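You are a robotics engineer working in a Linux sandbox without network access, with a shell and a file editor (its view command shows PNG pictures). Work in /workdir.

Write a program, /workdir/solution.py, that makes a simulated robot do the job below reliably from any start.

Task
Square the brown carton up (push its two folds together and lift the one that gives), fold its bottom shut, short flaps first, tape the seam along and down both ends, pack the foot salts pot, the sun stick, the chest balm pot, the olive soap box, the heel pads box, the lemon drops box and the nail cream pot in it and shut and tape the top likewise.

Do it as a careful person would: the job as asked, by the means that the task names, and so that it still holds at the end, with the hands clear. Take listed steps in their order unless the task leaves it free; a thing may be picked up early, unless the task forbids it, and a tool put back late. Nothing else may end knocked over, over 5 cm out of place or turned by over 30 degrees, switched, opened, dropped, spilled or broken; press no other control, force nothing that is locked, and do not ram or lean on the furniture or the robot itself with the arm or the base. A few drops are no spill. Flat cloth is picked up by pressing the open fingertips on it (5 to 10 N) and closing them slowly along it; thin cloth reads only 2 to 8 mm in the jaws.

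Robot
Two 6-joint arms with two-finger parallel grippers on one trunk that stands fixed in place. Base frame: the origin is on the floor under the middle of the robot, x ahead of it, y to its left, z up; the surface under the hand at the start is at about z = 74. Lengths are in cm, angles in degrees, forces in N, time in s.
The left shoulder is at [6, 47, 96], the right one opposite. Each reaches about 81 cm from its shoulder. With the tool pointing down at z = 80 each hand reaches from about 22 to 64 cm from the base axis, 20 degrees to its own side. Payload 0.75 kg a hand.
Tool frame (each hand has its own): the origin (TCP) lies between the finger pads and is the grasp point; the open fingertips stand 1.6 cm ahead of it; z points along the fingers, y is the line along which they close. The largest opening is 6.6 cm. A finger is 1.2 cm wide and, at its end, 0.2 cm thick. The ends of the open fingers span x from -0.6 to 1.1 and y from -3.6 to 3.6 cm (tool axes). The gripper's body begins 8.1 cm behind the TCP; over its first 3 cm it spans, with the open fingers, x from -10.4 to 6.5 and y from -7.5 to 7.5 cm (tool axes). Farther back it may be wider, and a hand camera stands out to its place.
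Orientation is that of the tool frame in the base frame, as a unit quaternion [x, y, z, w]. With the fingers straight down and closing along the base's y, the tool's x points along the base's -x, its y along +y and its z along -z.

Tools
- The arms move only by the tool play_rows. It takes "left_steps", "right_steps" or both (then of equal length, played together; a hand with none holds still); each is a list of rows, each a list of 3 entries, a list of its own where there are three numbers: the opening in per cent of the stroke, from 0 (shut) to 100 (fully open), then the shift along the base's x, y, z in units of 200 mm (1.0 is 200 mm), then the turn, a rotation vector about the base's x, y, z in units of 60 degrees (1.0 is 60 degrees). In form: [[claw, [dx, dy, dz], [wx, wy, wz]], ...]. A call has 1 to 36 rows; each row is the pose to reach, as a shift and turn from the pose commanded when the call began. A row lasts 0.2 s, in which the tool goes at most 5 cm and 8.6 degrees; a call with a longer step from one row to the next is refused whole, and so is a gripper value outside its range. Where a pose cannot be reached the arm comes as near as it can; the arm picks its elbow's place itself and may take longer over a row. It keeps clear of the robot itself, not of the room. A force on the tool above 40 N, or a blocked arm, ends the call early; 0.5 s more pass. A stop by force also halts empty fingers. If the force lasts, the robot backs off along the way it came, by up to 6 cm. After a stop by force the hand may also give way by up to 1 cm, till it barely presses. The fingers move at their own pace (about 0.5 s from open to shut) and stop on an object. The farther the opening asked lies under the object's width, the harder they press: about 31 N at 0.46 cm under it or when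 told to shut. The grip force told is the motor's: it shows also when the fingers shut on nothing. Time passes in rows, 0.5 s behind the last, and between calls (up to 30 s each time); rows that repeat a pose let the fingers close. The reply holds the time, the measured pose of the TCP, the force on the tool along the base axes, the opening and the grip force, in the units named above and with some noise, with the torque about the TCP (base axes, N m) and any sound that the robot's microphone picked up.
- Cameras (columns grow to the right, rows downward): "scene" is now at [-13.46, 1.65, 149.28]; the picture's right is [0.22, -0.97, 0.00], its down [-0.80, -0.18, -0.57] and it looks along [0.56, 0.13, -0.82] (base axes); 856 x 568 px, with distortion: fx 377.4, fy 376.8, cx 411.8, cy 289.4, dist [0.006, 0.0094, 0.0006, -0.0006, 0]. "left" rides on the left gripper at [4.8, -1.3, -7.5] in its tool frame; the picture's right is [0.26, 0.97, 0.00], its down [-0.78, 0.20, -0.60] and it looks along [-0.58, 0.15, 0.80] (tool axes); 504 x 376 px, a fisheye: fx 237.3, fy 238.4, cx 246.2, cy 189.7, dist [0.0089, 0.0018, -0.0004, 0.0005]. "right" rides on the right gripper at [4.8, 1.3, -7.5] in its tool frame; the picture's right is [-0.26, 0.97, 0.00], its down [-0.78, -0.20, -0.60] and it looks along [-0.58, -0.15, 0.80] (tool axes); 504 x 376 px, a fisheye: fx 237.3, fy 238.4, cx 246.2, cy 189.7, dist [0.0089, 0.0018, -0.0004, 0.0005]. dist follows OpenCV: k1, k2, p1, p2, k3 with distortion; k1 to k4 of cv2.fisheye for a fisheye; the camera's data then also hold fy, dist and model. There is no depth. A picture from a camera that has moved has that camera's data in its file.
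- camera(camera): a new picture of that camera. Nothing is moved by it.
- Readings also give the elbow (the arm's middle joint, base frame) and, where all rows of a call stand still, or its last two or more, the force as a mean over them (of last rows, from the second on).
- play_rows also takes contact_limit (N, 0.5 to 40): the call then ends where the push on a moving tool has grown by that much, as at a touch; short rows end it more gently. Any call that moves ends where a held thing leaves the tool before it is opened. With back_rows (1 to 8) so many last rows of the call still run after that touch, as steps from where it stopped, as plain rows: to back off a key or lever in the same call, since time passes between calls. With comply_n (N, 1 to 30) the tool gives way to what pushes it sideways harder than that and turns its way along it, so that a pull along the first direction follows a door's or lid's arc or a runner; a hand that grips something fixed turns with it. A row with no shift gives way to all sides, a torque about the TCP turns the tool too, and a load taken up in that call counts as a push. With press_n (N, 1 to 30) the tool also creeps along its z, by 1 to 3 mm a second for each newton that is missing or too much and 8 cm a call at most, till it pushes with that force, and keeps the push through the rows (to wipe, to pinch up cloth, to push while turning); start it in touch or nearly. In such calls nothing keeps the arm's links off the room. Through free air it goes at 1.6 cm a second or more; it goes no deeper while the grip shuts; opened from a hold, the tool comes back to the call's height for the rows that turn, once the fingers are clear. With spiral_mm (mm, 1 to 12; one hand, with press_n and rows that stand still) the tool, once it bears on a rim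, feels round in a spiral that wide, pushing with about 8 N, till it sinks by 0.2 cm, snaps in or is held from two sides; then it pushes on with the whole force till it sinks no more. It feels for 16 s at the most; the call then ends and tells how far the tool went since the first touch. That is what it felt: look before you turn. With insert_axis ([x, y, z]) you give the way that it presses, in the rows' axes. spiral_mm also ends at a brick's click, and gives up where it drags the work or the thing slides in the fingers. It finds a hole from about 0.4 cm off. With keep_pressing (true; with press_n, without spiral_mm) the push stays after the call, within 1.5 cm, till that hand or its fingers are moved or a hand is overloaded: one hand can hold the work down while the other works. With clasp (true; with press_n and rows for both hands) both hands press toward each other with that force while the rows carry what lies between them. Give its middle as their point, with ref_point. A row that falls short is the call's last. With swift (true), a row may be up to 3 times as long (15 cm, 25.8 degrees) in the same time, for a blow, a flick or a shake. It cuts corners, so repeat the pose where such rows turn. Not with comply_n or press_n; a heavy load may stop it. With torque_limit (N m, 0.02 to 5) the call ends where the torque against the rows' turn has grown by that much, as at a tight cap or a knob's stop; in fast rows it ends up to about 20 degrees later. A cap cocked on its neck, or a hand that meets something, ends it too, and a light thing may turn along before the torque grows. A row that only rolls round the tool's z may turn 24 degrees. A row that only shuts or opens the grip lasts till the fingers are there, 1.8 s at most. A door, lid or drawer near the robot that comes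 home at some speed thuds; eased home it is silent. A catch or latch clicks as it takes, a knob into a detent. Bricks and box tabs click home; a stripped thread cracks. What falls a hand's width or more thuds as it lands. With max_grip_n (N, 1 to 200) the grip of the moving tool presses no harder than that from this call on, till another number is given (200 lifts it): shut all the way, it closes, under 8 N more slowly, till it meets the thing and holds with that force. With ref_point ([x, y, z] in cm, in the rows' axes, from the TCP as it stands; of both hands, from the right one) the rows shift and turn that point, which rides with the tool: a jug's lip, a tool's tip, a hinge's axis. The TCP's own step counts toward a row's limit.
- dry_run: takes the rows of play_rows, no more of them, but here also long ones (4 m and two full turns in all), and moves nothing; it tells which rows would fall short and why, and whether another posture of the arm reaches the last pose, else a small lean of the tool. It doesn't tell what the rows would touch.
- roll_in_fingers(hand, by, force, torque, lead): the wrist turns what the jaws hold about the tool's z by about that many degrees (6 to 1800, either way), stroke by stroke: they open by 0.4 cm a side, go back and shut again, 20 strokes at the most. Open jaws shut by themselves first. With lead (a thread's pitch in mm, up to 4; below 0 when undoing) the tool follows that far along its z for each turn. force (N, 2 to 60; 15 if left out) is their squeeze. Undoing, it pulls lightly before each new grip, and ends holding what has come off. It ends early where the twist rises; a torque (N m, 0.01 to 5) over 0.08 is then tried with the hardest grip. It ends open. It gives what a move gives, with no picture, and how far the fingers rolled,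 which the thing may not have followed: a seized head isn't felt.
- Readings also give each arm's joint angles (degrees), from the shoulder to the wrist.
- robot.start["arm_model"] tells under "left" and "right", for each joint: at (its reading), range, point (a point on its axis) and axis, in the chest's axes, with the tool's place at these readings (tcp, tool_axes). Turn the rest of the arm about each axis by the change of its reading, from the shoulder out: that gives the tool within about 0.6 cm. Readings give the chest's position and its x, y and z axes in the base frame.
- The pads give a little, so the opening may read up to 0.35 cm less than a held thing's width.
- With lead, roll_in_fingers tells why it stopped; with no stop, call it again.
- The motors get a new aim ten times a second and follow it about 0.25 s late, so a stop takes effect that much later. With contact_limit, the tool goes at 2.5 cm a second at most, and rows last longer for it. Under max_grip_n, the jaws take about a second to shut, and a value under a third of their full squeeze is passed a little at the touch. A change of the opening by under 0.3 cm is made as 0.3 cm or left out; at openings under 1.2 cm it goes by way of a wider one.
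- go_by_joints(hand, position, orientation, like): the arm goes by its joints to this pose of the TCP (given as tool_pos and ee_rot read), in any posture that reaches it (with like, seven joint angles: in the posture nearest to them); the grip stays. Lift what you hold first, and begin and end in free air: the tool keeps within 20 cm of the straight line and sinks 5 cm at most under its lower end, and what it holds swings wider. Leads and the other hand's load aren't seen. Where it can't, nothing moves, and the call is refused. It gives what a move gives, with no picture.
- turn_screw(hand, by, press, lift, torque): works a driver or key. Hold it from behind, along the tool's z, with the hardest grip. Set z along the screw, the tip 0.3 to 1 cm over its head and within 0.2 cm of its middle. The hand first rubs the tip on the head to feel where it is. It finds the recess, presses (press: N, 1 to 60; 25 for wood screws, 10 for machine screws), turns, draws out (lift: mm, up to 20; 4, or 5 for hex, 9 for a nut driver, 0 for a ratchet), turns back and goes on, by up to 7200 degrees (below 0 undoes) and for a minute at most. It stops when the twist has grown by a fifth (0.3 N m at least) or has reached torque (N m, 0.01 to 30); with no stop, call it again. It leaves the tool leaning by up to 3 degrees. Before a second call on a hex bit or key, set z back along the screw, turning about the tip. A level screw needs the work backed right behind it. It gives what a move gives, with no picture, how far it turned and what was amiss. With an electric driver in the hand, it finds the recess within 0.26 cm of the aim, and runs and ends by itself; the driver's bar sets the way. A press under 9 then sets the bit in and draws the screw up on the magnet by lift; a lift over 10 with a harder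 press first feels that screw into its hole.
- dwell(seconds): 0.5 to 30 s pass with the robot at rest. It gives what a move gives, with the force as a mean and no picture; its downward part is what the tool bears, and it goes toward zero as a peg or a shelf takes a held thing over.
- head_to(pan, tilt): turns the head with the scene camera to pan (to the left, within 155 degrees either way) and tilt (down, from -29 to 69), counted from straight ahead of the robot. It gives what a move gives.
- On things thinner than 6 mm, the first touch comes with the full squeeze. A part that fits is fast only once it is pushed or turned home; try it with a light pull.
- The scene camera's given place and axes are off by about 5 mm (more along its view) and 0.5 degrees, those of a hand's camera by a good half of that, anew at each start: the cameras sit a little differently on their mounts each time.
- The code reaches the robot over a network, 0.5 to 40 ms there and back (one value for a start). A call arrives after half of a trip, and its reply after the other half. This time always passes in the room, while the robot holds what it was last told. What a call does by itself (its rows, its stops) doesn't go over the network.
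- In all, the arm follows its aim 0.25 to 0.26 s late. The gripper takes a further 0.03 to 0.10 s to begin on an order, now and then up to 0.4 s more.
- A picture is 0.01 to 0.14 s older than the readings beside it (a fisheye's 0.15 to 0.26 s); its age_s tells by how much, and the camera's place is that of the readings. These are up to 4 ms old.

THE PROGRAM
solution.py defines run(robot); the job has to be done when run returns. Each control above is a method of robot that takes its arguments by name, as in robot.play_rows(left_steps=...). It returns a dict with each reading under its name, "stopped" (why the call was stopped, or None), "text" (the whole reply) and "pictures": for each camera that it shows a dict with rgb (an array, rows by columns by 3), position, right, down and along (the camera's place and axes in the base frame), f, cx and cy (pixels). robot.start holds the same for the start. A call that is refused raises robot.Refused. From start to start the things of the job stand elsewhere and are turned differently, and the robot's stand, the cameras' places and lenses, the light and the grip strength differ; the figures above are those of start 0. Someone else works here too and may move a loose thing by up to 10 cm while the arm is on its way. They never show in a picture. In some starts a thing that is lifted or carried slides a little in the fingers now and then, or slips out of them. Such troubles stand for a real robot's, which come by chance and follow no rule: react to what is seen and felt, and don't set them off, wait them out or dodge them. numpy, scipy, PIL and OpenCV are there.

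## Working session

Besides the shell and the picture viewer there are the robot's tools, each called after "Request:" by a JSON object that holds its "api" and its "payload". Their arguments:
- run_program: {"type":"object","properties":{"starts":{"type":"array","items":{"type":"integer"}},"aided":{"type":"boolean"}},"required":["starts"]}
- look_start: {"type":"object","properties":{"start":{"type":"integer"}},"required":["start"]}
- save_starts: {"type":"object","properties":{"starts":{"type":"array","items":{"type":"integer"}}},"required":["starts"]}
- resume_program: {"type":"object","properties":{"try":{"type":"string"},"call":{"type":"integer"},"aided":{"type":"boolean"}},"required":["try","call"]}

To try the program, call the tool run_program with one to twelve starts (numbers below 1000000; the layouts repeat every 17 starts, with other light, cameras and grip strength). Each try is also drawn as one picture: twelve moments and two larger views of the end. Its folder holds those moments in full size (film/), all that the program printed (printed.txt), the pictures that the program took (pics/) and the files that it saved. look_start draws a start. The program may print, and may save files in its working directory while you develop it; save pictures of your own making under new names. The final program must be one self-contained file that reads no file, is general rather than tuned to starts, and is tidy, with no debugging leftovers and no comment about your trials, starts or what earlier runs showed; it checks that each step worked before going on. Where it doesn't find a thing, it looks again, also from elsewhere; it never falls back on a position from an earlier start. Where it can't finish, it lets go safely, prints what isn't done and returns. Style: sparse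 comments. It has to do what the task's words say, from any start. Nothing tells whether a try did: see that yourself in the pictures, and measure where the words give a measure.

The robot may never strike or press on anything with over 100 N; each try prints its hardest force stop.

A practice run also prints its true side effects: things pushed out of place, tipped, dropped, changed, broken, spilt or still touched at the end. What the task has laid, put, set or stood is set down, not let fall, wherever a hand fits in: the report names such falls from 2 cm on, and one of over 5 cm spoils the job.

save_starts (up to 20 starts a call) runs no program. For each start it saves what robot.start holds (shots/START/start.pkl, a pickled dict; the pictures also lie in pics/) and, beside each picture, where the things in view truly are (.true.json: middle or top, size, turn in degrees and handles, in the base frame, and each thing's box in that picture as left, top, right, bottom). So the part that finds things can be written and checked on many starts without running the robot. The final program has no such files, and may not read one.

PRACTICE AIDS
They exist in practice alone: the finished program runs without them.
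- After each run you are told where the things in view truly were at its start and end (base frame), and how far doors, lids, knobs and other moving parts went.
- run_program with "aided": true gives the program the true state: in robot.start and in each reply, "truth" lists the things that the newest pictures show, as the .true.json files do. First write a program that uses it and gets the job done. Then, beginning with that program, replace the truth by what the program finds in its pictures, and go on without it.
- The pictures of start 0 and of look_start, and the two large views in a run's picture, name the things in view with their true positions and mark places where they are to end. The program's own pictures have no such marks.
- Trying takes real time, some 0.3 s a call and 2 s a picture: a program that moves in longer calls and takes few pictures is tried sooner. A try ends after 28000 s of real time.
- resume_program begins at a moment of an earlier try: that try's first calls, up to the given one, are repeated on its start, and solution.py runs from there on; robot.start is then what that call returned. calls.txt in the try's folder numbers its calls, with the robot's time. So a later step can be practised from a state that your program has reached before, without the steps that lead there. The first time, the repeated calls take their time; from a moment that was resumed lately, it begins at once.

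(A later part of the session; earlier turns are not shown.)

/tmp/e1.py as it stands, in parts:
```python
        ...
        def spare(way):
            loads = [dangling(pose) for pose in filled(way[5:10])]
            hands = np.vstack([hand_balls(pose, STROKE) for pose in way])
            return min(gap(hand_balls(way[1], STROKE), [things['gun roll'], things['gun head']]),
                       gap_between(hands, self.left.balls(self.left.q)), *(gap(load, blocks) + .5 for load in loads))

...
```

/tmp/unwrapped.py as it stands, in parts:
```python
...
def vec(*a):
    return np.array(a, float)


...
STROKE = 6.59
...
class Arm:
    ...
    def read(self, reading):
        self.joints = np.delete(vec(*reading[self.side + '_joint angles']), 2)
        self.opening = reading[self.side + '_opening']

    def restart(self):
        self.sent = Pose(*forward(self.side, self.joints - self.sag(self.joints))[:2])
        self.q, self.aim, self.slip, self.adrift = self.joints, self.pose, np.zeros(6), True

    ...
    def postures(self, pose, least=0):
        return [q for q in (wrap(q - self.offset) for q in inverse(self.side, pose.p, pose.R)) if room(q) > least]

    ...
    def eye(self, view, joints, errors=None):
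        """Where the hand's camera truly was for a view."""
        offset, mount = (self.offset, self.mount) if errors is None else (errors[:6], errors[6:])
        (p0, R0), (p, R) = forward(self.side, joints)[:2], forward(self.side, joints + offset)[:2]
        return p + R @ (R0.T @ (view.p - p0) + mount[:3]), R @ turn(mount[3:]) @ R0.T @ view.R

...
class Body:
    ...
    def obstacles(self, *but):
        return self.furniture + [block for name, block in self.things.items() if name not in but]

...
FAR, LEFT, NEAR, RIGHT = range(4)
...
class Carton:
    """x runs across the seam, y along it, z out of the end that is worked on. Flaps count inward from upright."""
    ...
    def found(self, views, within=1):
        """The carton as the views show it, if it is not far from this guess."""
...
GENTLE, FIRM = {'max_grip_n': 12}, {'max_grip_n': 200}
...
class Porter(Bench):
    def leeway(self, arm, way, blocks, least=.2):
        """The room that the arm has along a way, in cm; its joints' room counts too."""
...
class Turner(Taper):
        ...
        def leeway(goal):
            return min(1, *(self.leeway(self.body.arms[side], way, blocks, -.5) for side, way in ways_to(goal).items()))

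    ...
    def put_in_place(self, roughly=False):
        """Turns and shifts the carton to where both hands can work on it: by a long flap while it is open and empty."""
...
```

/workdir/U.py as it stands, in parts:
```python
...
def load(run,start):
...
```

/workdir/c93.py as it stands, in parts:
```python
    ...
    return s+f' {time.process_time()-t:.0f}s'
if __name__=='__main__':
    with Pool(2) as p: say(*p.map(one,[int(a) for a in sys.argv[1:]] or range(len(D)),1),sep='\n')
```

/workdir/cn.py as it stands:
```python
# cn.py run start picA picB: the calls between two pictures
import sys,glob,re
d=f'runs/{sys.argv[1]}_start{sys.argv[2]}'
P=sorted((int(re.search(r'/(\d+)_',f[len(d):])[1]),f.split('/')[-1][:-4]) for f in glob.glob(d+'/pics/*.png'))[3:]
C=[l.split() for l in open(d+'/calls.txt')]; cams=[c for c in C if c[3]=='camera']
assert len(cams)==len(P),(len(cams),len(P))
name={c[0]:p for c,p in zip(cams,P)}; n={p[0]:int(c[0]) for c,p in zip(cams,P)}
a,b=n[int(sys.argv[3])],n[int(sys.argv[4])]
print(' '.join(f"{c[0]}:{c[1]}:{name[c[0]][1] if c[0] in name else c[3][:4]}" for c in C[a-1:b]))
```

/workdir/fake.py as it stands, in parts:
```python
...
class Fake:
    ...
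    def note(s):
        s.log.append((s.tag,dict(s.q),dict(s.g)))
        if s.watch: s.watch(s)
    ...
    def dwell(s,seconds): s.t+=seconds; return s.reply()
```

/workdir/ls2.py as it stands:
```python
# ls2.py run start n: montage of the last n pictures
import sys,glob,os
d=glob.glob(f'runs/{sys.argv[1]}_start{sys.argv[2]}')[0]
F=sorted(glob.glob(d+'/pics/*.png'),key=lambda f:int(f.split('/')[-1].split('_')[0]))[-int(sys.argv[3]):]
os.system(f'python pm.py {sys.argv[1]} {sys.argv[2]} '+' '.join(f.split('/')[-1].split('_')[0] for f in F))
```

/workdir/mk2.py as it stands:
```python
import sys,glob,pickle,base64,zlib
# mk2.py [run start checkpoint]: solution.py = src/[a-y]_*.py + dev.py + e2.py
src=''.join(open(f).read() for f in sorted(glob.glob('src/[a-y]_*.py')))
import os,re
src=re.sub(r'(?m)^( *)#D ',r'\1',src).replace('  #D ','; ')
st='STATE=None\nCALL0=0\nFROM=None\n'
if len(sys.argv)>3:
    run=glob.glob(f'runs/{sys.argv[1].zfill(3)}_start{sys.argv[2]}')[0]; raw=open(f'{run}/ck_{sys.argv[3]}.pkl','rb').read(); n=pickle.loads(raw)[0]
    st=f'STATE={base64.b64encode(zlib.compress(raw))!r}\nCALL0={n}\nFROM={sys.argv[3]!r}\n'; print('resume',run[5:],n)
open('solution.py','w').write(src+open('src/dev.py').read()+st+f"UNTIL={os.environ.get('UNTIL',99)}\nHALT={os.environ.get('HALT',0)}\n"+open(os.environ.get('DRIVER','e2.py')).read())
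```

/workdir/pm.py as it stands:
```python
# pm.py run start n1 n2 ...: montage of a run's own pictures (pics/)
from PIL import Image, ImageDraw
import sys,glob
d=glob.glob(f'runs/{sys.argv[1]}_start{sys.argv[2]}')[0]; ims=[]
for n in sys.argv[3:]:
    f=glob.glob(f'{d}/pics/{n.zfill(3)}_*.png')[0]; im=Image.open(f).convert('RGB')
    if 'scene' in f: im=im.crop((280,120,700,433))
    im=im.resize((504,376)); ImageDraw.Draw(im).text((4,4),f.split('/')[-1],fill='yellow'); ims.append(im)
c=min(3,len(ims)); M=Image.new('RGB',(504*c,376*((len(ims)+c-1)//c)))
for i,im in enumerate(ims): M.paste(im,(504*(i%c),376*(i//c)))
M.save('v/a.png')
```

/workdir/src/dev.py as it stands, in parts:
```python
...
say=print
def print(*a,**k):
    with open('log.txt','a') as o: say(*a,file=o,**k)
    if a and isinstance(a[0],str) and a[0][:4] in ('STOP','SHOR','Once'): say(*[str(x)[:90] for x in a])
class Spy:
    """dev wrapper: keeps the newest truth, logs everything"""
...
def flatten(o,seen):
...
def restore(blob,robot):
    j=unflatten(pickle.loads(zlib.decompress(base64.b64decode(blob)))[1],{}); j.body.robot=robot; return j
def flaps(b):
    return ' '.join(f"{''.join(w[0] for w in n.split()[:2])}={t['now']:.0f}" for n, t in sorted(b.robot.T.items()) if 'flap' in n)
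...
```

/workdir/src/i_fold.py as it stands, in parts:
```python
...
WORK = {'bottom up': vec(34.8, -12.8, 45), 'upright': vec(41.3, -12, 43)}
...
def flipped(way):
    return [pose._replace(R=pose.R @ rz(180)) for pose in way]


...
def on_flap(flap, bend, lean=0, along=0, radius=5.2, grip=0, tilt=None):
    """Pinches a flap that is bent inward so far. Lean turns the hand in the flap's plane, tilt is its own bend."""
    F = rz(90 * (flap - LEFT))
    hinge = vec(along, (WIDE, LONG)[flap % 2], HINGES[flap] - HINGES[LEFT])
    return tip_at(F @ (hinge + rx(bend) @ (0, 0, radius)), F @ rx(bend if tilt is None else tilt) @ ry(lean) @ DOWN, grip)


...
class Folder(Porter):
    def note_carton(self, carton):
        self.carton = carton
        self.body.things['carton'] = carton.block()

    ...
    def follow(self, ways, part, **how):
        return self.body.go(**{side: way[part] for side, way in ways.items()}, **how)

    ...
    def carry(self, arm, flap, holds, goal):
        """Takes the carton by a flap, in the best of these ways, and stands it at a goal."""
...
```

```bash
cd /workdir; sed -n 13,102p src/i_fold.py; sed -n '/def twist(self/,$p' src/i_fold.py; cat src/k_turn.py; python ls2.py 161 84 48
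```

```text
def flipped(way):
    return [pose._replace(R=pose.R @ rz(180)) for pose in way]


def pinch_way(pose, grip=4.5, back=8):
    pose = pose._replace(grip=grip)
    return [shifted(pose, -back * pose.R[:, 2]), pose]


def on_flap(flap, bend, lean=0, along=0, radius=5.2, grip=0, tilt=None):
    """Pinches a flap that is bent inward so far. Lean turns the hand in the flap's plane, tilt is its own bend."""
    F = rz(90 * (flap - LEFT))
    hinge = vec(along, (WIDE, LONG)[flap % 2], HINGES[flap] - HINGES[LEFT])
    return tip_at(F @ (hinge + rx(bend) @ (0, 0, radius)), F @ rx(bend if tilt is None else tilt) @ ry(lean) @ DOWN, grip)


def overbend(rest, goal):
    """How far a flap has to be bent, so that it springs back to a goal."""
    return rest + (goal - rest + 7.6) / .53


def twisting(flap, rest, goal, lean, tilt):
    """Pinches a flap with the hand tilted so much more, and bends it inward."""
    def pinch(bend, tilt=None):
        return on_flap(flap, bend, lean, -.6 * sin(lean), tilt=tilt)

    peak = overbend(rest, goal)
    way = pinch_way(pinch(rest, rest + tilt), STROKE, 7) + [pinch(rest + tilt / 2, rest + tilt)]
    way += [pinch(bend) for bend in (*np.linspace(rest + max(tilt, 25), peak, 3), (goal + peak) / 2)]
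    return way + pinch_way(pinch(goal + 6), 4, 9)[::-1]


def straddling(k, inward, up, roll=0, grip=STROKE, press=0, pitch=32):
    """One finger's tip over the short flap at end k, the other outside the near long flap."""
    span = -X * cos(roll) + vec(0, -k * sin(pitch), cos(pitch)) * sin(roll)
    R = frame((0, -k * cos(pitch), -sin(pitch)), -k * span)
    return tip_at(vec(-4, k * (LONG - inward), up) + span * (grip / 2 + .1), R, grip, (-press * Z, TIP * Z))


def latching_way(k, rest):
    """One finger folds the short flap and bears on the carton; the other rolls the long flap over it; both let go.

    A short flap that is down already lies under the long one, so the finger comes to it from the end."""
    def touch(bend, off=.6):
        return 5.6 * sin(bend) - off * cos(bend), 5.6 * cos(bend) + off * sin(bend), 0

    if rest > DOWN_ALREADY:
        fold = [(-6, 10, 45), *np.linspace((-4, 3.5, 45), (0, 1, 45), 5), *np.linspace((1, 1, 45), (3.4, .6, 45), 4)]
    else:
        fold = [(-4, 10, 0), (-3, touch(rest, 2)[1], 0), *(touch(bend) for bend in np.linspace(rest, 105, 8))]
    roll = [(4.3 - 1.8 * t, -1.6 + 1.2 * t, 90 * t, min(STROKE, 9 - 4.8 * t), 12) for t in np.linspace(fold[0][2] / 90, 1, 7)]
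    leave = [(2.5, -.4, 85, STROKE, 4), (0, .8, 85), (-4, 3.5, 80), (-6, 10, 60)]
    return [straddling(k, *step) for step in fold + roll + leave]


def poking(k, slant, out, radius, off):
    """Shut fingers from end k at the far (k = 1) or near long flap, when that is bent out so far; off counts inward."""
    pitch, heading = slant
    along = (np.interp(out, (-30, -5, 60), (2.5, -1.2, 0)) + .6 * max(0, radius - 7)) * (off > 0)
    point = (k * (WIDE + radius * sin(out) - off * cos(out)), k * along, .4 + radius * cos(out) + off * sin(out))
    return tip_at(point, rz(heading) @ frame((0, -k * cos(pitch), -sin(pitch)), k * X), 0)


def bending_out(rest, goal):
    """Steps for poking that leave a flap, which rests so far out, at a goal."""
    to = max(overbend(rest, goal), 2 * goal + 8)
    leave = [(.8 * to - 4, 5.5, .5), (goal + 8, 5.5, 1), (goal - 10, 6, 3), (goal - 20, 12, 3)]
    return [(rest, 10, 2.8), (rest, 5.5, 2.6), *((out, 5.5, .3) for out in np.linspace(rest, to, 11)), *leave]


def bending_in(rest, goal):
    leave = [(goal - 15, 5.8, -1.2), (goal + 6, 6, -2), (goal + 6, 9, -2), (goal + 6, 11, -2)]
    return [(rest - 12, 12.5, -3), (rest, 7.2, -2.8), *((out, 5.8, -1.2) for out in np.linspace(rest, goal - 34, 11)), *leave]


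def over_flaps(x, y, z, press=0, inward=0):
    """Shut fingers that lie slantwise across the long flaps."""
    d = -vec(sin(50), cos(50), 0)
    return tip_at((x, y, z), frame(d * cos(19) - Z * sin(19), np.cross(d, Z)), 0, (-press * Z - inward * X, TIP * Z))


def sweeping(rest, force, along):
    """Steps for over_flaps that crease the far long flap at that place along it, and pass over its edge."""
    def touch(bend, off=.2, push=0):
        s, c = sin(bend), cos(bend)
        return WIDE - 5.8 * s + off * c, along, .9 + 5.8 * c + off * s, push * s, push * c

    arc = [touch(rest, 3), touch(rest), *(touch(bend, push=force) for bend in np.linspace(rest + 6, 84, 7))]
    return [(arc[0][0] + 3, 2, 12), *arc, arc[-1], (2.3, along, 3.5), (2.5, along, 6.5), (-.5, 0, 6.6), (-2.3, 4, 6.4)]
    def twist(self, flap, goal):
        """Pinches a flap and bends it inward, as a push would fold the tube flat. Says whether it gave."""
        body, carton = self.body, self.carton
        arm = self.left if flap == FAR else self.right
        ways = [twisting(flap, carton.flaps[flap], goal, lean, tilt) for tilt in (10, 20, 30) for lean in (0, -14, 14, -25, 25)]
        ways = [[carton.at(pose) for pose in each] for way in ways for each in (way, flipped(way))]
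        way = self.roomiest(arm, ways, spare=lambda way: self.beside(flap, way) + .5)
        self.approach(**{arm.side: way})
        body.move(arm, way[1], speed=2, options=FIRM)
        body.move(arm, way[2], hold=3)  #D self.dev('pinch')
        gave = body.move(arm, way[3], speed=1, spin=4) and arm.opening < .9  #D self.dev('begun')
        if gave:
            body.move(arm, way[4:6], speed=1, spin=4, hold=2)  #D self.dev('twist')
            body.move(arm, way[6:8], speed=1, spin=5, hold=2)
            self.note_carton(carton.with_flaps(np.where(np.arange(4) == flap, goal, carton.flaps)))
        body.move(arm, way[8:] if gave else way[1::-1], speed=2)
        self.see_carton()
        return gave

    def poke(self, bending, goals):
        """Bends both long flaps at once, so that the pushes cancel; the goals count outward."""
        carton, ways = self.carton, {}
        for arm, flap, goal in zip((self.left, self.right), (FAR, NEAR), goals):
            options = [[carton.at(poking(arm.sign, slant, *step)) for step in bending(-carton.flaps[flap], goal)]
                       for slant in ((55, -30), (45, -40), (50, -15), (60, 0), (40, -20))]
            ways[arm.side] = self.roomiest(arm, options + [flipped(way) for way in options])
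        if min(gap_between(hand_balls(a, 0), hand_balls(b, 0)) for a, b in zip(*ways.values())) < .8:
            raise Failed('the hands would meet between the long flaps')
        self.approach(**ways)
        self.follow(ways, slice(1, 2), speed=1.5)  #D self.dev('in')
        self.follow(ways, slice(2, -4), speed=.9, hold=2)  #D self.dev('bent')
        self.follow(ways, slice(-4, None), speed=1.5)
        self.note_carton(carton.with_flaps((-goals[0], carton.flaps[LEFT], -goals[1], carton.flaps[RIGHT])))
        self.see_carton()

    def set_long_flaps(self, goal, least, most):
        """Bends the long flaps to a goal, counted outward, unless they are between these angles."""
        for _ in range(6):
            out = -self.carton.flaps[[FAR, NEAR]]
            if out.min() < least:
                self.poke(bending_out, np.maximum(out, goal))
            elif out.max() <= most:
                return
            elif out.min() > goal + 20:
                self.poke(bending_in, (goal, goal))
            else:
                self.twist((FAR, NEAR)[out.argmax()], -goal)
        raise Failed('the long flaps do not stay where they are bent')

    def borne(self, *arms):
        """Whether these hands, which press down, have met something at the height that was meant."""
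        return all(abs(arm.pose.p[2] - arm.aim.p[2] - .4) < 1.4 for arm in arms)

    def hold_down(self, *steps, speed=1.2):
        return self.body.move(self.left, [self.carton.at(over_flaps(*step)) for step in steps], speed=speed)

    def press_shut(self):
        """Lowers the fingers that lie across the long flaps. Where an edge catches on them, they ease off and slide."""
        for slide in (None, -1.2, .8):
            if slide:
                self.hold_down((HOLDING[0] + slide, HOLDING[1], 4.2), (HOLDING[0] + slide, HOLDING[1], 1.6))
            lowered = self.hold_down(HOLDING, speed=1) and self.hold_down((*HOLDING, 8))  #D self.dev('lowered')
            if lowered and self.borne(self.left) and self.hold_down((*HOLDING, 20)):
                self.note_carton(self.carton.with_flaps((90,) * 4))  #D self.dev('down')
                return True
        return False

    def latching_ways(self):
        ways = {}
        for arm, flap in ((self.left, LEFT), (self.right, RIGHT)):
            way = [self.carton.at(pose) for pose in latching_way(arm.sign, self.carton.flaps[flap])]
            ways[arm.side] = self.roomiest(arm, (way, flipped(way)))
        return ways

    def crease_far_flap(self):
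        """Says whether it gave, and the fingers have come to lie across both long flaps."""
        for force in (9, 13):
            for along in range(-4, 1):
                sweep = sweeping(self.carton.flaps[FAR], force, along)
                way = [self.carton.at(over_flaps(*step)) for step in sweep]
                if all(self.left.postures(pose, 3) for pose in way):
                    break
            self.approach(left=way)
            self.hold_down(*sweep[1:-4])  #D self.dev('creased')
            if (self.left.pose.p - self.left.aim.p) @ self.carton.R[:, 0] < 2.5:
                self.hold_down(*sweep[-4:])  #D self.dev('swept')
                views, folded = [self.look(), self.look(self.left)], self.carton.with_flaps((47, 88, 61, 95))
                self.note_carton(folded.fitted(views, (.6, .6, 2, 1, 4, 0, 4, 0), reach=6)[0])  #D print('refit', fm(self.carton.numbers), tcart(self.body.robot.T))
                return self.hold_down(*ACROSS)
            self.hold_down(*sweep[1::-1])
            self.see_carton(self.left)
        return False

    def fold_flaps(self):
        """Folds the short flaps and the near long one; the right hand keeps them till the left brings the far one."""
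        body, carton, ways = self.body, self.carton, self.latching_ways()
        self.approach(**ways)
        if not (self.follow(ways, slice(1, 11), speed=1, hold=1) and self.borne(self.left, self.right)):
            self.follow(ways, slice(9, None, -1), speed=1.2)
            return False
        #D self.dev('arc')
        self.follow(ways, slice(11, 17), speed=1, spin=6, hold=1)  #D self.dev('roll')
        body.move(self.left, ways['left'][17:], speed=1.2)  #D self.dev('left out')
        self.note_carton(carton.with_flaps((carton.flaps[FAR], 88, 66, 95)))
        self.see_carton(self.left)
        try:
            latched = self.carton.flaps[NEAR] > 35 and self.crease_far_flap()  #D self.dev('across')
        finally:
            body.move(self.right, ways['right'][17:], speed=1.2)  #D self.dev('right out')
        return latched and self.press_shut()

    def lift_off(self):
        """Draws the left hand away, if it lies on the long flaps."""
        x, y, z = (self.left.tip - self.carton.top) @ self.carton.R
        if math.hypot(x, y, z) < 9:
            self.hold_down((x, y, z + .5), (x + 1.5, y, max(z, 1) + 3), (14, 4, 12))

    def reopened(self):
        """Lets go of flaps that are not fast, and sees how they have sprung back."""
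        self.lift_off()
        self.note_carton(self.carton.with_flaps(np.minimum(self.carton.flaps, (45, 88, 45, 88))))
        self.see_carton()

    def make_ready_to_fold(self):
        """Gets the long flaps out of the short ones' way, and braces the open tube by creasing those."""
        self.put_in_place(roughly=True)
        if self.carton.flaps[[LEFT, RIGHT]].min() > DOWN_ALREADY and self.carton.flaps[[FAR, NEAR]].max() > 12:
            return
        self.set_long_flaps(4, -1.7 if self.carton.flaps[[LEFT, RIGHT]].min() < 12 else -15, 14)
        for flap in (LEFT, RIGHT) * 3 * (self.carton.stance == 'bottom up'):
            if self.carton.flaps[flap] < 12 and not self.twist(flap, 22):
                self.set_long_flaps(7, 3, 14)
        if self.carton.stance == 'bottom up' and self.carton.flaps[[LEFT, RIGHT]].min() < 12:
            raise Failed('the short flaps do not bend')
        self.put_in_place()


# ---------------------------------------------------------------- turning the carton over

CORNER = vec(7.9, 11.4, 0)
CLASP, CLASP_BELOW = 14, 1.8


def cupping(k, middle, R, pitch, out=0, force=0):
    """Open fingers round one of two opposite corners; middle and R are the carton's, at the height of the clasp."""
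    d = k * unit((1, 1, 0))
    tip = k * CORNER + (out - STROKE / 2 + .6 * abs(sin(pitch))) * d
    hand = frame(-d * cos(pitch) - Z * sin(pitch), -k * np.cross(d, Z))
    return tip_at(middle + R @ tip, R @ hand, STROKE, (-k * force * R @ unit(CORNER), TIP * Z))


def clasping_way(k, start, goal, over):
    """Clasps the carton, takes it to a goal, rolling it over about its diagonal if need be, and lets go."""
    below = CLASP_BELOW * (1 if start.stance == 'bottom up' else -1)
    middle, end = start.centre - below * Z, goal.centre + ((below if over else -below) - .3) * Z
    corners = (start.panels.reshape(-1, 3) - middle) @ start.R
    yaw = goal.yaw + over * 2 * atan(*CORNER[:2])
    way = [cupping(k, middle + up * Z, start.R, 34, *step) for up, *step in ((7, 7), (0, 4.5), (0, 1.5), (0, 0), (0, 0, CLASP))]
    for t in np.linspace(0, 1, 25):
        R = rz(start.yaw + (yaw - start.yaw) * t) @ turn(186 * over * t * unit(CORNER))
        place = vec(*(middle + (end - middle) * t)[:2], BOARD + 1.5 + over - (corners @ R.T)[:, 2].min())
        way.append(cupping(k, place, R, (34 + 4 * t) * cos(186 * over * t), 0, CLASP))
    R = rz(yaw) @ turn(180 * over * unit(CORNER))
    leave = ((0, 0, CLASP), (0, 0, 3), (0, 1), (2.5, 4), (12, 6.5))
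    return way + [cupping(k, end + up * Z, R, 38 * cos(180 * over), *step) for up, *step in leave]


class Turner(Taper):
    def clasped(self):
        """Whether the hands, which press toward each other, are kept as far apart as the carton's corners would."""
        #D print('clasped', math.dist(self.left.pose.p, self.right.pose.p) - math.dist(self.left.aim.p, self.right.aim.p))
        return abs(math.dist(self.left.pose.p, self.right.pose.p) - math.dist(self.left.aim.p, self.right.aim.p)) < 2.5

    def clasp_and_move(self, goals):
        """Takes the carton in both hands to the goal that suits them best."""
        start, blocks = self.carton, self.body.obstacles('carton')

        def ways_to(goal):
            return {side: clasping_way(k, start, goal, goal.stance != start.stance) for side, k in SIDE.items()}

        def leeway(goal):
            return min(1, *(self.leeway(self.body.arms[side], way, blocks, -.5) for side, way in ways_to(goal).items()))

        goal = max(goals, key=leeway)
        if leeway(goal) <= -.5:
            raise Failed('the arms have no room to move the carton')
        ways = ways_to(goal)
        self.approach(**ways)
        self.follow(ways, slice(1, 2), speed=2)
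        if not (self.follow(ways, slice(2, 5), speed=.7, hold=1) and self.clasped()):
            self.follow(ways, slice(3, None, -1), speed=1.5)
            raise Failed('the hands missed the corners of the carton')
        #D self.dev('clasp')
        reached = 5
        for _ in range(4):
            if self.follow(ways, slice(reached, -5), speed=2.5, spin=6):
                break
            reached = min(range(5, 30), key=lambda i: steps_between(self.left.pose, ways['left'][i], .1, .5))
        #D self.dev('rolled')
        self.follow(ways, slice(-5, -3), speed=.6)  #D self.dev('down')
        self.follow(ways, slice(-3, None), speed=1.5)  #D self.dev('free')
        self.note_carton(goal)
        if goal.stance != start.stance:
            self.strips = []

    def turn_over(self):
        if self.carton.stance == 'bottom up':
            self.clasp_and_move([Carton('upright', x, y, yaw) for yaw in (0, -10, -20, -30) for x, y in ((39, -7), (39, -2), (36, -4))])
        self.see_carton()

    def is_workable(self):
        return possible(self.latching_ways) and self.seam_in_reach() and self.steepest > 60

    def put_in_place(self, roughly=False):
        """Turns and shifts the carton to where both hands can work on it: by a long flap while it is open and empty."""
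        for _ in range(3):
            carton = self.carton
            goal = Carton(carton.stance, *WORK[carton.stance], carton.skew, carton.flaps)
            off = max(math.dist(carton.place, goal.place) / 1.5, abs(carton.yaw - goal.yaw) / 2.5)
            by_a_flap = abs(carton.flaps[NEAR]) < 35 and carton.flaps[[LEFT, RIGHT]].min() < DOWN_ALREADY and \
                not any(carton.encloses(item.centre) for item in self.items)
            if off < (3 if roughly and by_a_flap else .6) or (off < (1 if by_a_flap else 4) and self.is_workable()):
                return
            if by_a_flap:
                holds = [on_flap(NEAR, carton.flaps[NEAR], lean, radius=3.3) for lean in (0, -25, 25)]
                self.carry(self.right, NEAR, [(hold, 0) for hold in holds + flipped(holds)], goal)
            else:
                self.clasp_and_move([goal])
            self.see_carton()
```

```bash
cd /workdir; ls runs/161_start84/pics | grep png | tail -42 | sed 's/.png//' | tr '\n' ' '; python pm.py 161 84 $(ls runs/161_start84/pics | grep scene.png | tail -12 | head -9 | cut -d_ -f1)
```

```text
311_scene 312_left 313_right 327_scene 328_left 329_right 342_scene 343_left 344_right 354_scene 355_left 356_right 366_scene 367_left 368_right 378_scene 379_left 380_right 393_scene 394_left 395_right 405_scene 406_left 407_right 417_scene 418_left 419_right 429_scene 430_left 431_right 444_scene 445_left 446_right 456_scene 457_left 458_right 468_scene 469_left 470_right 480_scene 481_left 482_right 
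```

View /workdir/v/a.png

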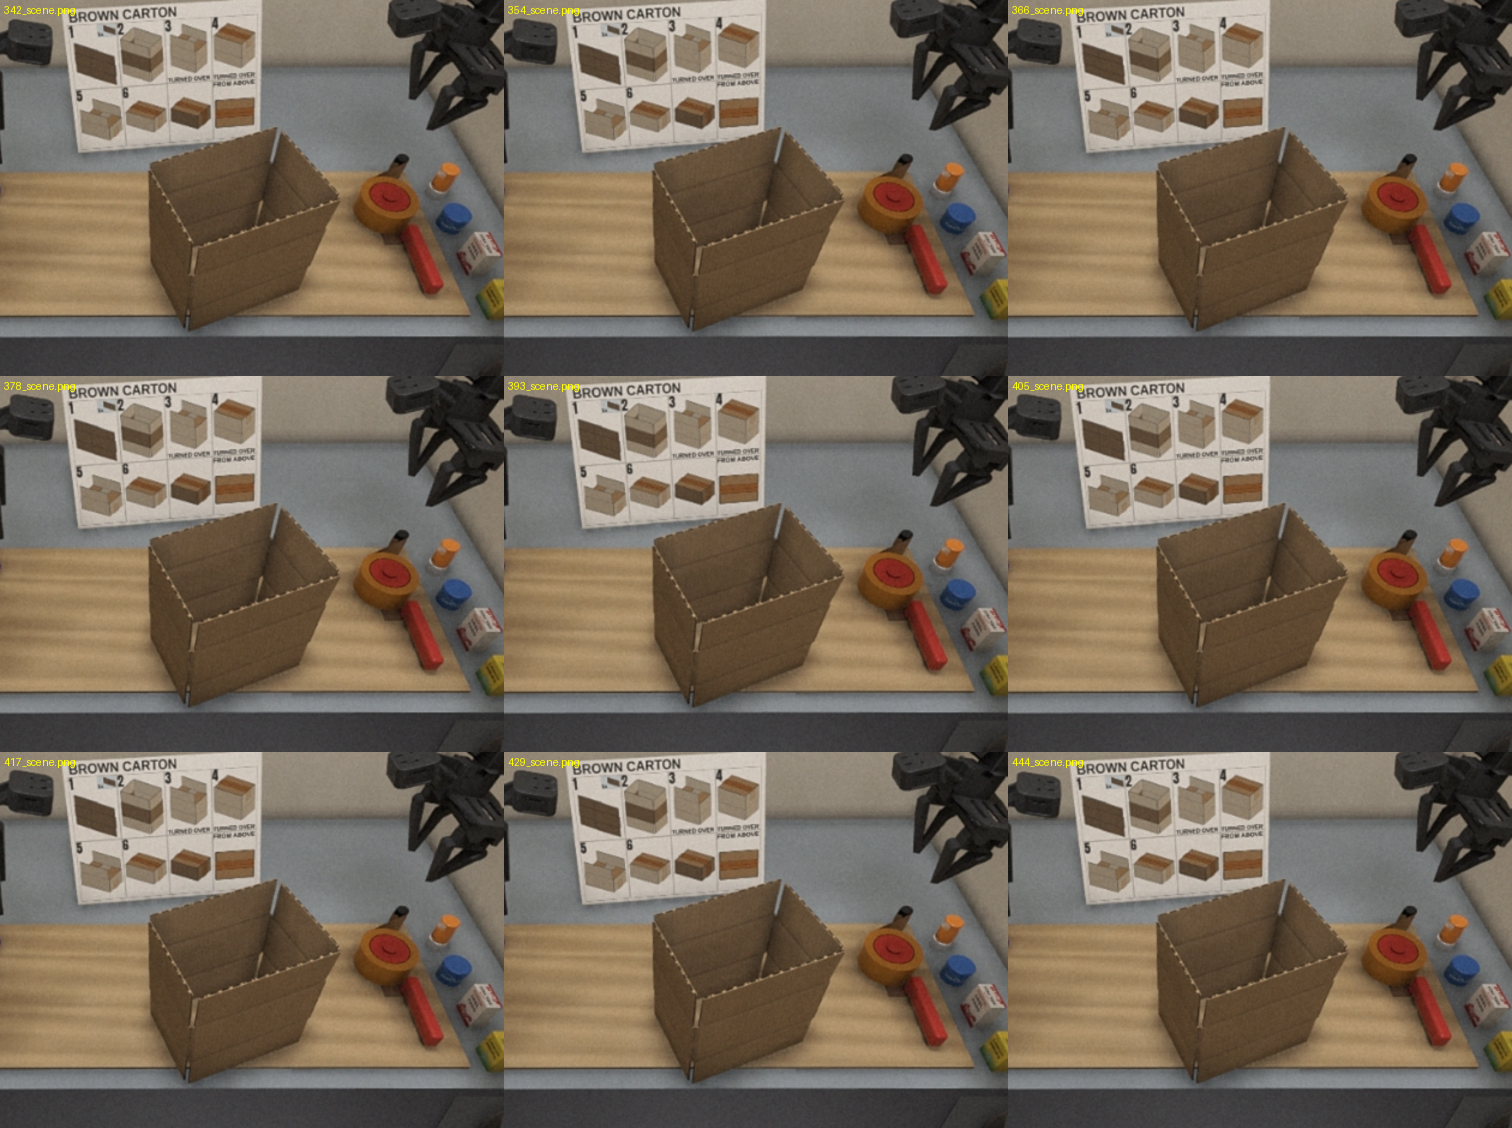

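```bash
cd /workdir; cat fake.py | head -40; cat > c97.py <<'E'
from U import *
j,V=load(161,84)
T={'foot':(53.7,35.3,78.6),'sun ':(53.5,-57.9,77.9),'ches':(45.4,-57.7,76.1),'oliv':(45.6,35.5,78.6),'heel':(36,-57.8,77.5),'lemo':(27.2,-57.8,77),'nail':(37.6,35.1,77.4)}
for it in j.items: it.centre=vec(*T[it.name[:4]]); it.axes=np.eye(3); it.known=True; j.note(it)
if __name__=='__main__':
  c=Carton('bottom up',34.8,-12.8,45,5)
  for n in (311,327,342):
    try: c,s=c.found([V(n),V(n+1),V(n+2)],2); print(n,fm(c.numbers),s)
    except Exception as e: print(n,e)
  j.note_carton(c); r=j.body.robot; j.body.robot=None; j.stage=4; j.v2=1; j.fresh=1; pickle.dump((315,flatten(j,set())),open('runs/161_start84/ck_u.pkl','wb')); j.body.robot=r
  def roomiest(arm,ways,spare):
    for w in ways:
        print(round(spare(w),1),round(j.leeway(arm,w,j.body.obstacles('carton'),0),1),[fm(q,0) for q in arm.postures(w[1],-30)],[ (round(arm.follow(q,w[:1])[1]),round(arm.follow(q,w[2:])[1])) for q in arm.postures(w[1],3)])
    raise SystemExit
  j.roomiest=roomiest; j.put_in_place(True)
E
python c97.py; python cn.py 161 84 311 344; python pm.py 161 84 311 327 342
```

```text
from L import *
class Fake:
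    Refused=RuntimeError
    def __init__(s,q=None):
        s.q=q or {'left':vec(37.1,11.8,83.7,0,85.5,36.9),'right':vec(53.9,25.9,67.8,0,87.3,53.7)}; s.g=dict(left=6.59,right=6.59); s.t=0; s.log=[]; s.calls=0; s.tag=''; s.watch=None; s.start=s.reply()
    def reply(s):
        s.calls+=1; r={'stopped':None}
        for h in SIDE: r[h+'_joint angles']=np.insert(s.q[h],2,0); r[h+'_opening']=max(.3,s.g[h])
        return r
    def note(s):
        s.log.append((s.tag,dict(s.q),dict(s.g)))
        if s.watch: s.watch(s)
    def play_rows(s,left_steps=None,right_steps=None,**o):
        W={h:w for h,w in (('left',left_steps),('right',right_steps)) if w}; P={h:forward(h,s.q[h]) for h in W}
        for i in range(len(list(W.values())[0])):
            for h,w in W.items():
                g,d,r=w[i]; Q=[wrap(q) for q in inverse(h,P[h][0]+20*vec(*d),turn(60*vec(*r))@P[h][1])]
                q=min(Q,key=lambda q:np.abs(q-s.q[h]).max())
                if room(q)<-.5 and q[2]>14 or np.abs(q-s.q[h]).max()>40 or q[4]*s.q[h][4]<0: print('BAD',s.tag,h,fm(s.q[h],0),fm(q,0))
                s.q[h]=q; s.g[h]=g*STROKE/100
            s.t+=.2; s.note()
        s.t+=.5; return s.reply()
    def go_by_joints(s,hand,position,orientation,like):
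        q=np.delete(like,2)
        for x in np.linspace(s.q[hand],q,6): s.q[hand]=x; s.note()
        s.t+=1.5; return s.reply()
    def head_to(s,**a): return s.reply()
    def dwell(s,seconds): s.t+=seconds; return s.reply()
   [2.4] [1.28] (35.6,-47.7,77.2) [np.float64(4.17), np.float64(4.15), np.float64(3.84), np.float64(3.87)]
  outline (47.9,-44.5,-0.8) 29.00336041458644
  outline (47.6,-44.2,-0.2,-0.2,2.1,0.2) 29.22857388629691
logger gunseen AttributeError("'Fake' object has no attribute 'T'")
311 (34.5,-12.3,44.6,16.4,0.7,1.8,1.8,0.5) 127.47241219041967
327 (33.8,-12.0,21.9,-1.8,-1.0,1.6,-2.6,-0.2) 120.16100189035784
342 (33.7,-12.0,21.8,-1.8,-1.1,2.1,-2.8,-0.3) 118.07509493822565
6.8 6.4 ['(58,4,101,1,73,-56)', '(58,4,101,-179,-72,124)'] [(38, 40)]
2.0 6.7 ['(45,-3,113,28,59,-82)', '(45,-3,113,-152,-58,98)'] [(40, 41), (22, 22)]
3.0 2.9 ['(67,17,88,-16,93,-44)', '(67,17,88,164,-92,136)'] [(18, 29), (-3, 9)]
6.3 6.4 ['(58,4,101,1,73,124)', '(58,4,101,-179,-72,-56)'] [(38, 40)]
2.7 6.7 ['(45,-3,113,28,59,98)', '(45,-3,113,-152,-58,-82)'] [(40, 41), (22, 22)]
1.6 2.9 ['(67,17,88,-16,93,136)', '(67,17,88,164,-92,-44)'] [(18, 29), (-3, 9)]
274:435.9:311_scene 275:436.3:312_left 276:436.6:313_right 277:440.4:play 278:441.1:play 279:443.2:play 280:443.9:play 281:444.7:play 282:445.7:play 283:447.0:play 284:450.5:play 285:453.1:play 286:455.0:play 287:455.8:play 288:457.5:play 289:458.2:play 290:458.6:327_scene 291:459.0:328_left 292:459.3:329_right 293:461.3:play 294:462.4:play 295:465.2:play 296:466.0:play 297:466.7:play 298:467.8:play 299:471.0:play 300:471.7:play 301:474.6:play 302:475.3:play 303:478.4:play 304:479.2:play 305:479.5:342_scene 306:479.9:343_left 307:480.2:344_right
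```

View /workdir/v/a.png

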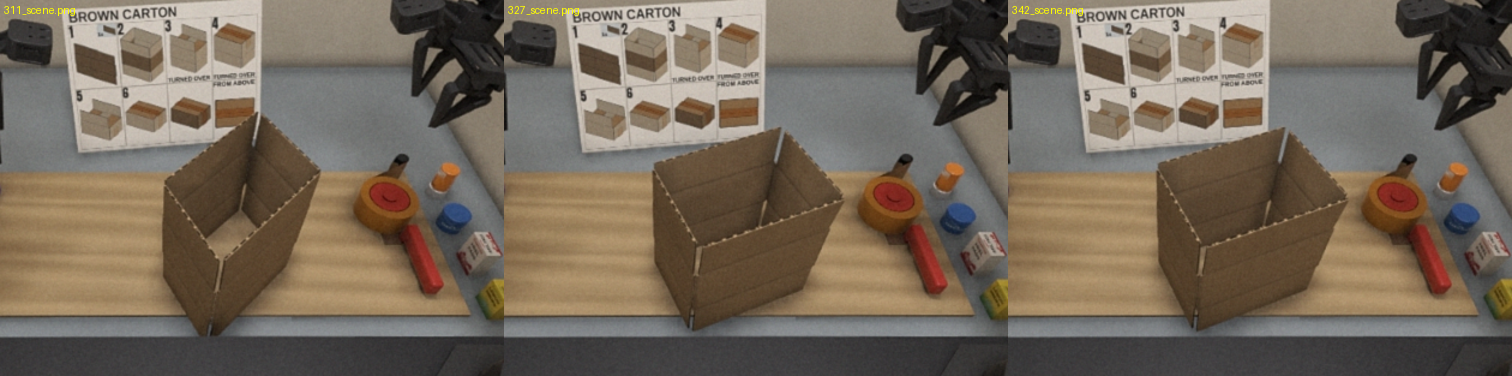

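```bash
cd /workdir; sed -n '/^class Taper/,$p' src/j_tape.py | sed -n '/def seam_in_reach/,$p'; python cn.py 161 84 344 395
```

```text
    def seam_in_reach(self):
        """Also settles how far the gun leans at the left wall, where the arm's reach ends."""
        steps = BESIDE, *TO_THE_WALL, *ONTO_THE_TOP, *ALONG_THE_TOP, *ROUND_THE_EDGE, *DOWN_THE_WALL, *AWAY
        blocks = self.body.obstacles('carton', *GUN_PARTS)
        for self.steepest in (68, 64, 60, 56):
            stretched = self.steepest > 60 and any(q[2] < 42 for q in self.right.postures(self.rolling(*ROUND_THE_EDGE[-1])))
            if not stretched and self.leeway(self.right, [self.rolling(*step) for step in steps], blocks, 0) > 1:
                return True
        return False

    def gun_way(self):
        hold, blocks = gun_hold(DROOP), self.body.obstacles(*GUN_PARTS)[2:]
        hanging = carried(GUN_BALLS, Pose(-HANDLE @ hold.R, hold.R.T))
        ways = [raising_way(self.gun, -roll, aside) + [self.rolling(*BESIDE)] for aside in (7, 5, 3) for roll in range(11)]
        return self.roomiest(self.right, [pinch_way(way[0], STROKE, 9) + way for way in ways], .8, GUN_PARTS,
                             lambda way: min(gap(carried(hanging, pose), blocks) for pose in filled(way[4:])) - .4)

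    def plan_toppling(self):
        parts = list(gun_blocks(self.gun).values())
        return self.roomiest(self.right, toppling_ways(self.gun), .7, BRUSHED, lambda way: min(
            self.brushing(way), *(gap(hand_balls(pose, 0), parts) + 1 for pose in filled(way[:2]))))

    def in_reach(self, pinches, opening, count):
        blocks = self.body.obstacles(*BRUSHED)
        return list(itertools.islice((pinch for pinch in pinches if self.brushing(pinch_way(pinch, opening)) > 0
                                      and self.leeway(self.right, pinch_way(pinch, opening), blocks, 0) > 0), count))

    def room_round(self, gun):
        return gap(carried(GUN_BALLS - (*GRIP, 0), gun), self.body.obstacles(*GUN_PARTS)[2:])

    def plan_towing(self):
        gun, pinches = self.gun, self.in_reach(roller_pinches(self.gun), STROKE, 12)
        goals = [towed(gun, heading, distance) for distance in (7, 12, 17) for heading in (0, 30, -30, 60, -60)]
        goals.sort(key=lambda goal: max(8, remoteness(goal)) / 2 - np.interp(self.room_round(goal), (-9, 0, 5), (-36, 0, 5)))
        ways = (towing_way(pinch, gun, goal) for goal in goals[:8] for pinch in pinches)
        return self.roomiest(self.right, ways, .2, BRUSHED, self.brushing)

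    def plan_hoisting(self):
        pinches = self.in_reach(handle_pinches(self.gun, self.floor), 5.4, 8)
        ways = (way for aside in ((3, 9) if on_edge(self.gun) else (0,)) for pinch in pinches
                for way in hoisting_ways(pinch, self.gun, shifted(self.gun_home, aside * Y)))
        return self.roomiest(self.right, ways, .2, BRUSHED, lambda way: self.brushing(way, filled(way[5:10])))

    def brushing(self, way, dangling=()):
        """The room of the hand, and of the gun that dangles from it, if they may brush the carton, which gives way."""
        carton, platform = self.body.things['carton'], self.body.furniture[2]
        blocks = [carton._replace(half=carton.half - (2, 2, 0)), platform._replace(half=platform.half + (1.2, 0, 2)),
                  *self.body.obstacles(*BRUSHED)[3:]]
        hands = np.vstack([hand_balls(pose, way[1].grip) for pose in filled(way)])
        return min(gap_between(hands, self.left.balls(self.left.q)),
                   gap(np.vstack([hands, *map(dangling_balls, dangling)]), blocks))

    def grasp_gun(self, plan, thickest):
        """Looks the gun over and shuts the hand on it; returns the way that the plan then gives."""
        body, arm = self.body, self.right
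        for _ in range(4):
            self.approach(right=plan())
            was = self.gun
            if not self.see_gun(was):
                raise Failed('the tape gun is not where it was')
            if math.dist(was.p, self.gun.p) < 1:
                break
        way = plan()
        if steps_between(arm.aim, way[0], 3, 20) > 1:
            self.approach(right=way)
        if body.move(arm, way[:2], speed=1.2, options=FIRM):
            body.move(arm, way[2])
        self.gun_views = ()
        if not 1.7 < arm.opening < thickest:
            body.move(arm, way[1::-1], speed=1.5)
            self.note_gun(None)
            raise Failed('the hand missed the tape gun')
        return way

    def leave_gun(self, back):
        body, arm = self.body, self.right
        arm.empty()
        body.grip(arm, STROKE)
        body.move(arm, back, speed=2)
        self.see_gun(self.gun_home)

    def tow_gun(self):
        way = self.grasp_gun(self.plan_towing, 5)
        self.note_gun(None)
        self.with_gun(way[3:-1], speed=1, spin=4)
        self.body.grip(self.right, STROKE)
        self.body.move(self.right, way[-1], speed=2)

    def topple_gun(self):
        way = self.plan_toppling()
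        self.approach(right=way)
        self.note_gun(None)
        if not self.body.move(self.right, way, speed=.8):
            raise Failed('the hand met something at the tape gun')

    def hoist_gun(self):
        arm = self.right
        way = self.grasp_gun(self.plan_hoisting, 3.9)[3:]  #D print('way', *[fm(p.p) for p in way[:7]], fm(turn_of(way[0].R @ DOWN.T)))
        arm.span, arm.holds = arm.opening, vec((0, 0, 0, 3))
        self.note_gun(None)
        self.with_gun(way[:6], speed=1.2, spin=5, options={'max_grip_n': 20})
        self.with_gun(way[5:-1], speed=1, spin=4, hold=1, options=FIRM)
        self.leave_gun(way[-1])

    def stow_gun(self):
        """Sees to it that the gun lies in its place, also after a fall."""
        for tries_left in range(6, -1, -1):
            if not self.gun:
                self.seek_gun()
            if astray(self.gun, self.gun_home) < .8:
                return
            if not tries_left:
                raise Failed('the tape gun does not lie in its place')
            self.next_step_with_gun()()

    def next_step_with_gun(self):
        flat, topples = toppled(self.gun), on_edge(self.gun) and possible(self.plan_toppling)
        if topples and self.room_round(flat) > 0 and remoteness(flat) < 27:
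            return self.topple_gun
        if possible(self.plan_hoisting):
            return self.hoist_gun
        return self.topple_gun if topples and not possible(self.plan_towing) else self.tow_gun

    def take_gun(self):
        arm, self.gun_hold = self.right, gun_hold(DROOP)
        if not possible(self.gun_way):
            self.hoist_gun()
            self.stow_gun()
        way = self.grasp_gun(self.gun_way, 2.9)
        arm.load = GUN_WEIGHT / 2, np.zeros(3)
        self.with_gun(way[3:6], speed=1.2, options={'max_grip_n': 10}, hold=1)
        self.with_gun(way[5], options=FIRM, hold=2)
        self.with_gun(way[6:8], speed=1.2, spin=5)
        arm.load = GUN_WEIGHT, (BALANCE - HANDLE) @ self.gun_hold.R
        self.with_gun(way[8:], speed=2, spin=6)

    def put_gun_back(self):
        body, arm = self.body, self.right
        roller = self.roller()
        if abs(roller[0]) < 6 and roller[1] > -17:
            side = np.sign(roller[1]) * 2.5 * (roller[2] < 1)
            if side:
                self.roll([(roller[1] + side, roller[2] + .5, 25)])
            self.roll([(roller[1] + side, 7, 25), (-18, 7, 10), BESIDE], 2.5)
        hold = find_hold(body.look(), arm.pose, self.gun_hold) or self.gun_hold
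        self.gun_hold = gun_hold(DROOP)  #D print('hold', hold.p - gun_hold(DROOP).p, turn_of(hold.R @ gun_hold(DROOP).R.T))
        self.gun = shifted(self.gun_home, (hold.p - self.gun_hold.p) * X)
        way = self.gun_way()
        self.with_gun(way[:7:-1], speed=2.5, spin=6)
        body.settle(arm)
        arm.load = GUN_WEIGHT / 2, np.zeros(3)
        self.with_gun([shifted(pose, up * Z) for pose, up in zip(way[7:1:-1], LANDING)], speed=1.2, spin=5)  #D gunlog(self, 'landed')
        self.leave_gun(way[0])

    def lay_strip(self):
        """One strip up the right wall, along the seam and down the left wall; notes whether it ran unbroken."""
        body, arm = self.body, self.right
        if not (pushing(self.left.aim) or self.press_shut()):
            raise Failed('the flaps are not held down')
        body.settle(arm)
        hold = find_hold(body.look(), arm.pose, self.gun_hold)
        if hold is None:
            raise Failed('the tape gun is not to be seen in the hand')
        self.gun_hold = hold  #D print('hold', hold.p - gun_hold(DROOP).p, turn_of(hold.R @ gun_hold(DROOP).R.T))
        if not self.seam_in_reach():
            raise Failed('the seam is out of reach')
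        #D print('steepest', self.steepest)
        self.roll(TO_THE_WALL[:1], 2)
        if math.dist(arm.pose.p, arm.aim.p) > 2.5:
            raise Failed('the tape gun met something')
        body.settle(arm)
        self.strips.append(False)
        self.roll(TO_THE_WALL[1:])
        heard = [self.roll(UP_THE_WALL), self.roll(ONTO_THE_TOP)]
        if 'rip' not in heard[1] or not self.hold_down(*BESIDE_THE_SEAM):
            return
        heard.append(self.roll(ALONG_THE_TOP))
        self.roll(ROUND_THE_EDGE)
        trailing = np.clip(self.roller()[2] - ROUND_THE_EDGE[-1][1], -1, 1.5)
        heard.append(self.roll([(y, z - trailing, *rest) for y, z, *rest in DOWN_THE_WALL])[:1])
        for down in (5, 7):
            if self.roller()[2] > -TAIL:
                self.roll([(12.2, -2.6 - trailing, 68, -9, down)])
        depth = min(self.roller()[2], -TAIL)
        for more in (0, 8):
            if 'snap' in self.roll([(y, depth, lean - more * (lean < 45), *push) for y, _, lean, *push in CUT]):
                break
        self.strips[-1] = all('rip' in sounds and 'snap' not in sounds for sounds in heard)
        self.roll(AWAY, 2)

    def tape_seen(self):
        """At which places of the strip there is tape to be seen."""
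        views, carton = [self.look()], self.carton
        for arm in (self.left, self.right):
            outward = arm.sign * carton.R[:, 1]
            views.append(self.peek(arm, carton.top + LONG * outward, distance=12, side=unit(outward + Z)))
        return np.any([carton.taped(view) for view in views], 0)

    def seal(self):
        """Folds the upper end shut and tapes it."""
        for tries_left in range(5, -1, -1):
            if self.carton.shut:
                taped = self.tape_seen()  #D print(self.strips, taped * 1)
                if taped.all() and (any(self.strips) or len(self.strips) > 1):
                    break
                if not taped[2:-2].any():
                    self.reopened()
            if not tries_left:
                raise Failed('the seam does not get taped')
            self.stow_gun()
            if self.carton.shut:
                self.put_in_place()
                self.approach(left=[self.carton.at(over_flaps(*step)) for step in ((0, 3, 8), HOLDING)])
                self.press_shut()
            else:
                self.make_ready_to_fold()
                if not self.fold_flaps():
                    self.reopened()
                    continue
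            views = self.see_carton(self.right)
            if self.carton.gapes(views) or not self.seam_in_reach():
                self.reopened()
                continue
            self.take_gun()  #D gunlog(self, 'ready')
            self.lay_strip()
            self.put_gun_back()
            self.lift_off()
            self.see_carton()
307:480.2:344_right 308:483.6:play 309:484.3:play 310:485.1:play 311:486.8:play 312:487.9:play 313:489.1:play 314:490.6:play 315:492.9:play 316:493.7:play 317:494.0:354_scene 318:494.4:355_left 319:494.8:356_right 320:498.1:play 321:498.9:play 322:499.6:play 323:501.3:play 324:502.5:play 325:503.6:play 326:505.1:play 327:507.3:play 328:508.0:play 329:508.4:366_scene 330:508.7:367_left 331:509.1:368_right 332:512.4:play 333:513.1:play 334:513.9:play 335:515.6:play 336:516.7:play 337:517.9:play 338:519.4:play 339:521.6:play 340:522.3:play 341:522.6:378_scene 342:523.0:379_left 343:523.4:380_right 344:525.3:play 345:526.5:play 346:529.3:play 347:530.0:play 348:530.8:play 349:531.9:play 350:535.0:play 351:535.8:play 352:538.6:play 353:539.4:play 354:542.5:play 355:543.2:play 356:543.6:393_scene 357:544.0:394_left 358:544.3:395_right
```

```bash
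cd /workdir; sed -i 's/pickle.dump((315,/pickle.dump((307,/' c97.py; python c97.py >/dev/null; cat > e7.py <<'E'
def run(robot):
    global JOB
    robot=Spy(robot); j=restore(STATE,robot); JOB=j; b=j.body
    for a in (j.left,j.right): a.read(robot.start); a.grip=a.opening; a.bias=np.zeros(6); a.restart()
    g=Body.grip
    def grip(s,arm,o,*r):
        g(s,arm,o,*r); say(robot.n,arm.side,o,arm.opening,robot.last[arm.side+'_grip_force'])
        if o==0: robot.camera(camera=arm.side); say([robot.dwell(seconds=.5)[arm.side+'_opening'] for _ in range(4)])
    Body.grip=grip
    for a in (j.left,j.right): b.grip(a,0,FIRM); b.grip(a,STROKE)
    c=j.carton; holds=[on_flap(NEAR,c.flaps[NEAR],lean,radius=3.3) for lean in (0,-25,25)]
    say(j.carry(j.right,NEAR,[(h,0) for h in holds+flipped(holds)],Carton(c.stance,*WORK[c.stance],c.skew,c.flaps)))
E
DRIVER=e7.py python mk2.py 161 84 u; grep -h " pinch " runs/1[0-5]*/log.txt | grep -o "o0\.[0-9]" | sort | uniq -c
```

```text
resume 161_start84 307
      4 o0.0
    126 o0.2
    106 o0.3
      1 o0.4
```

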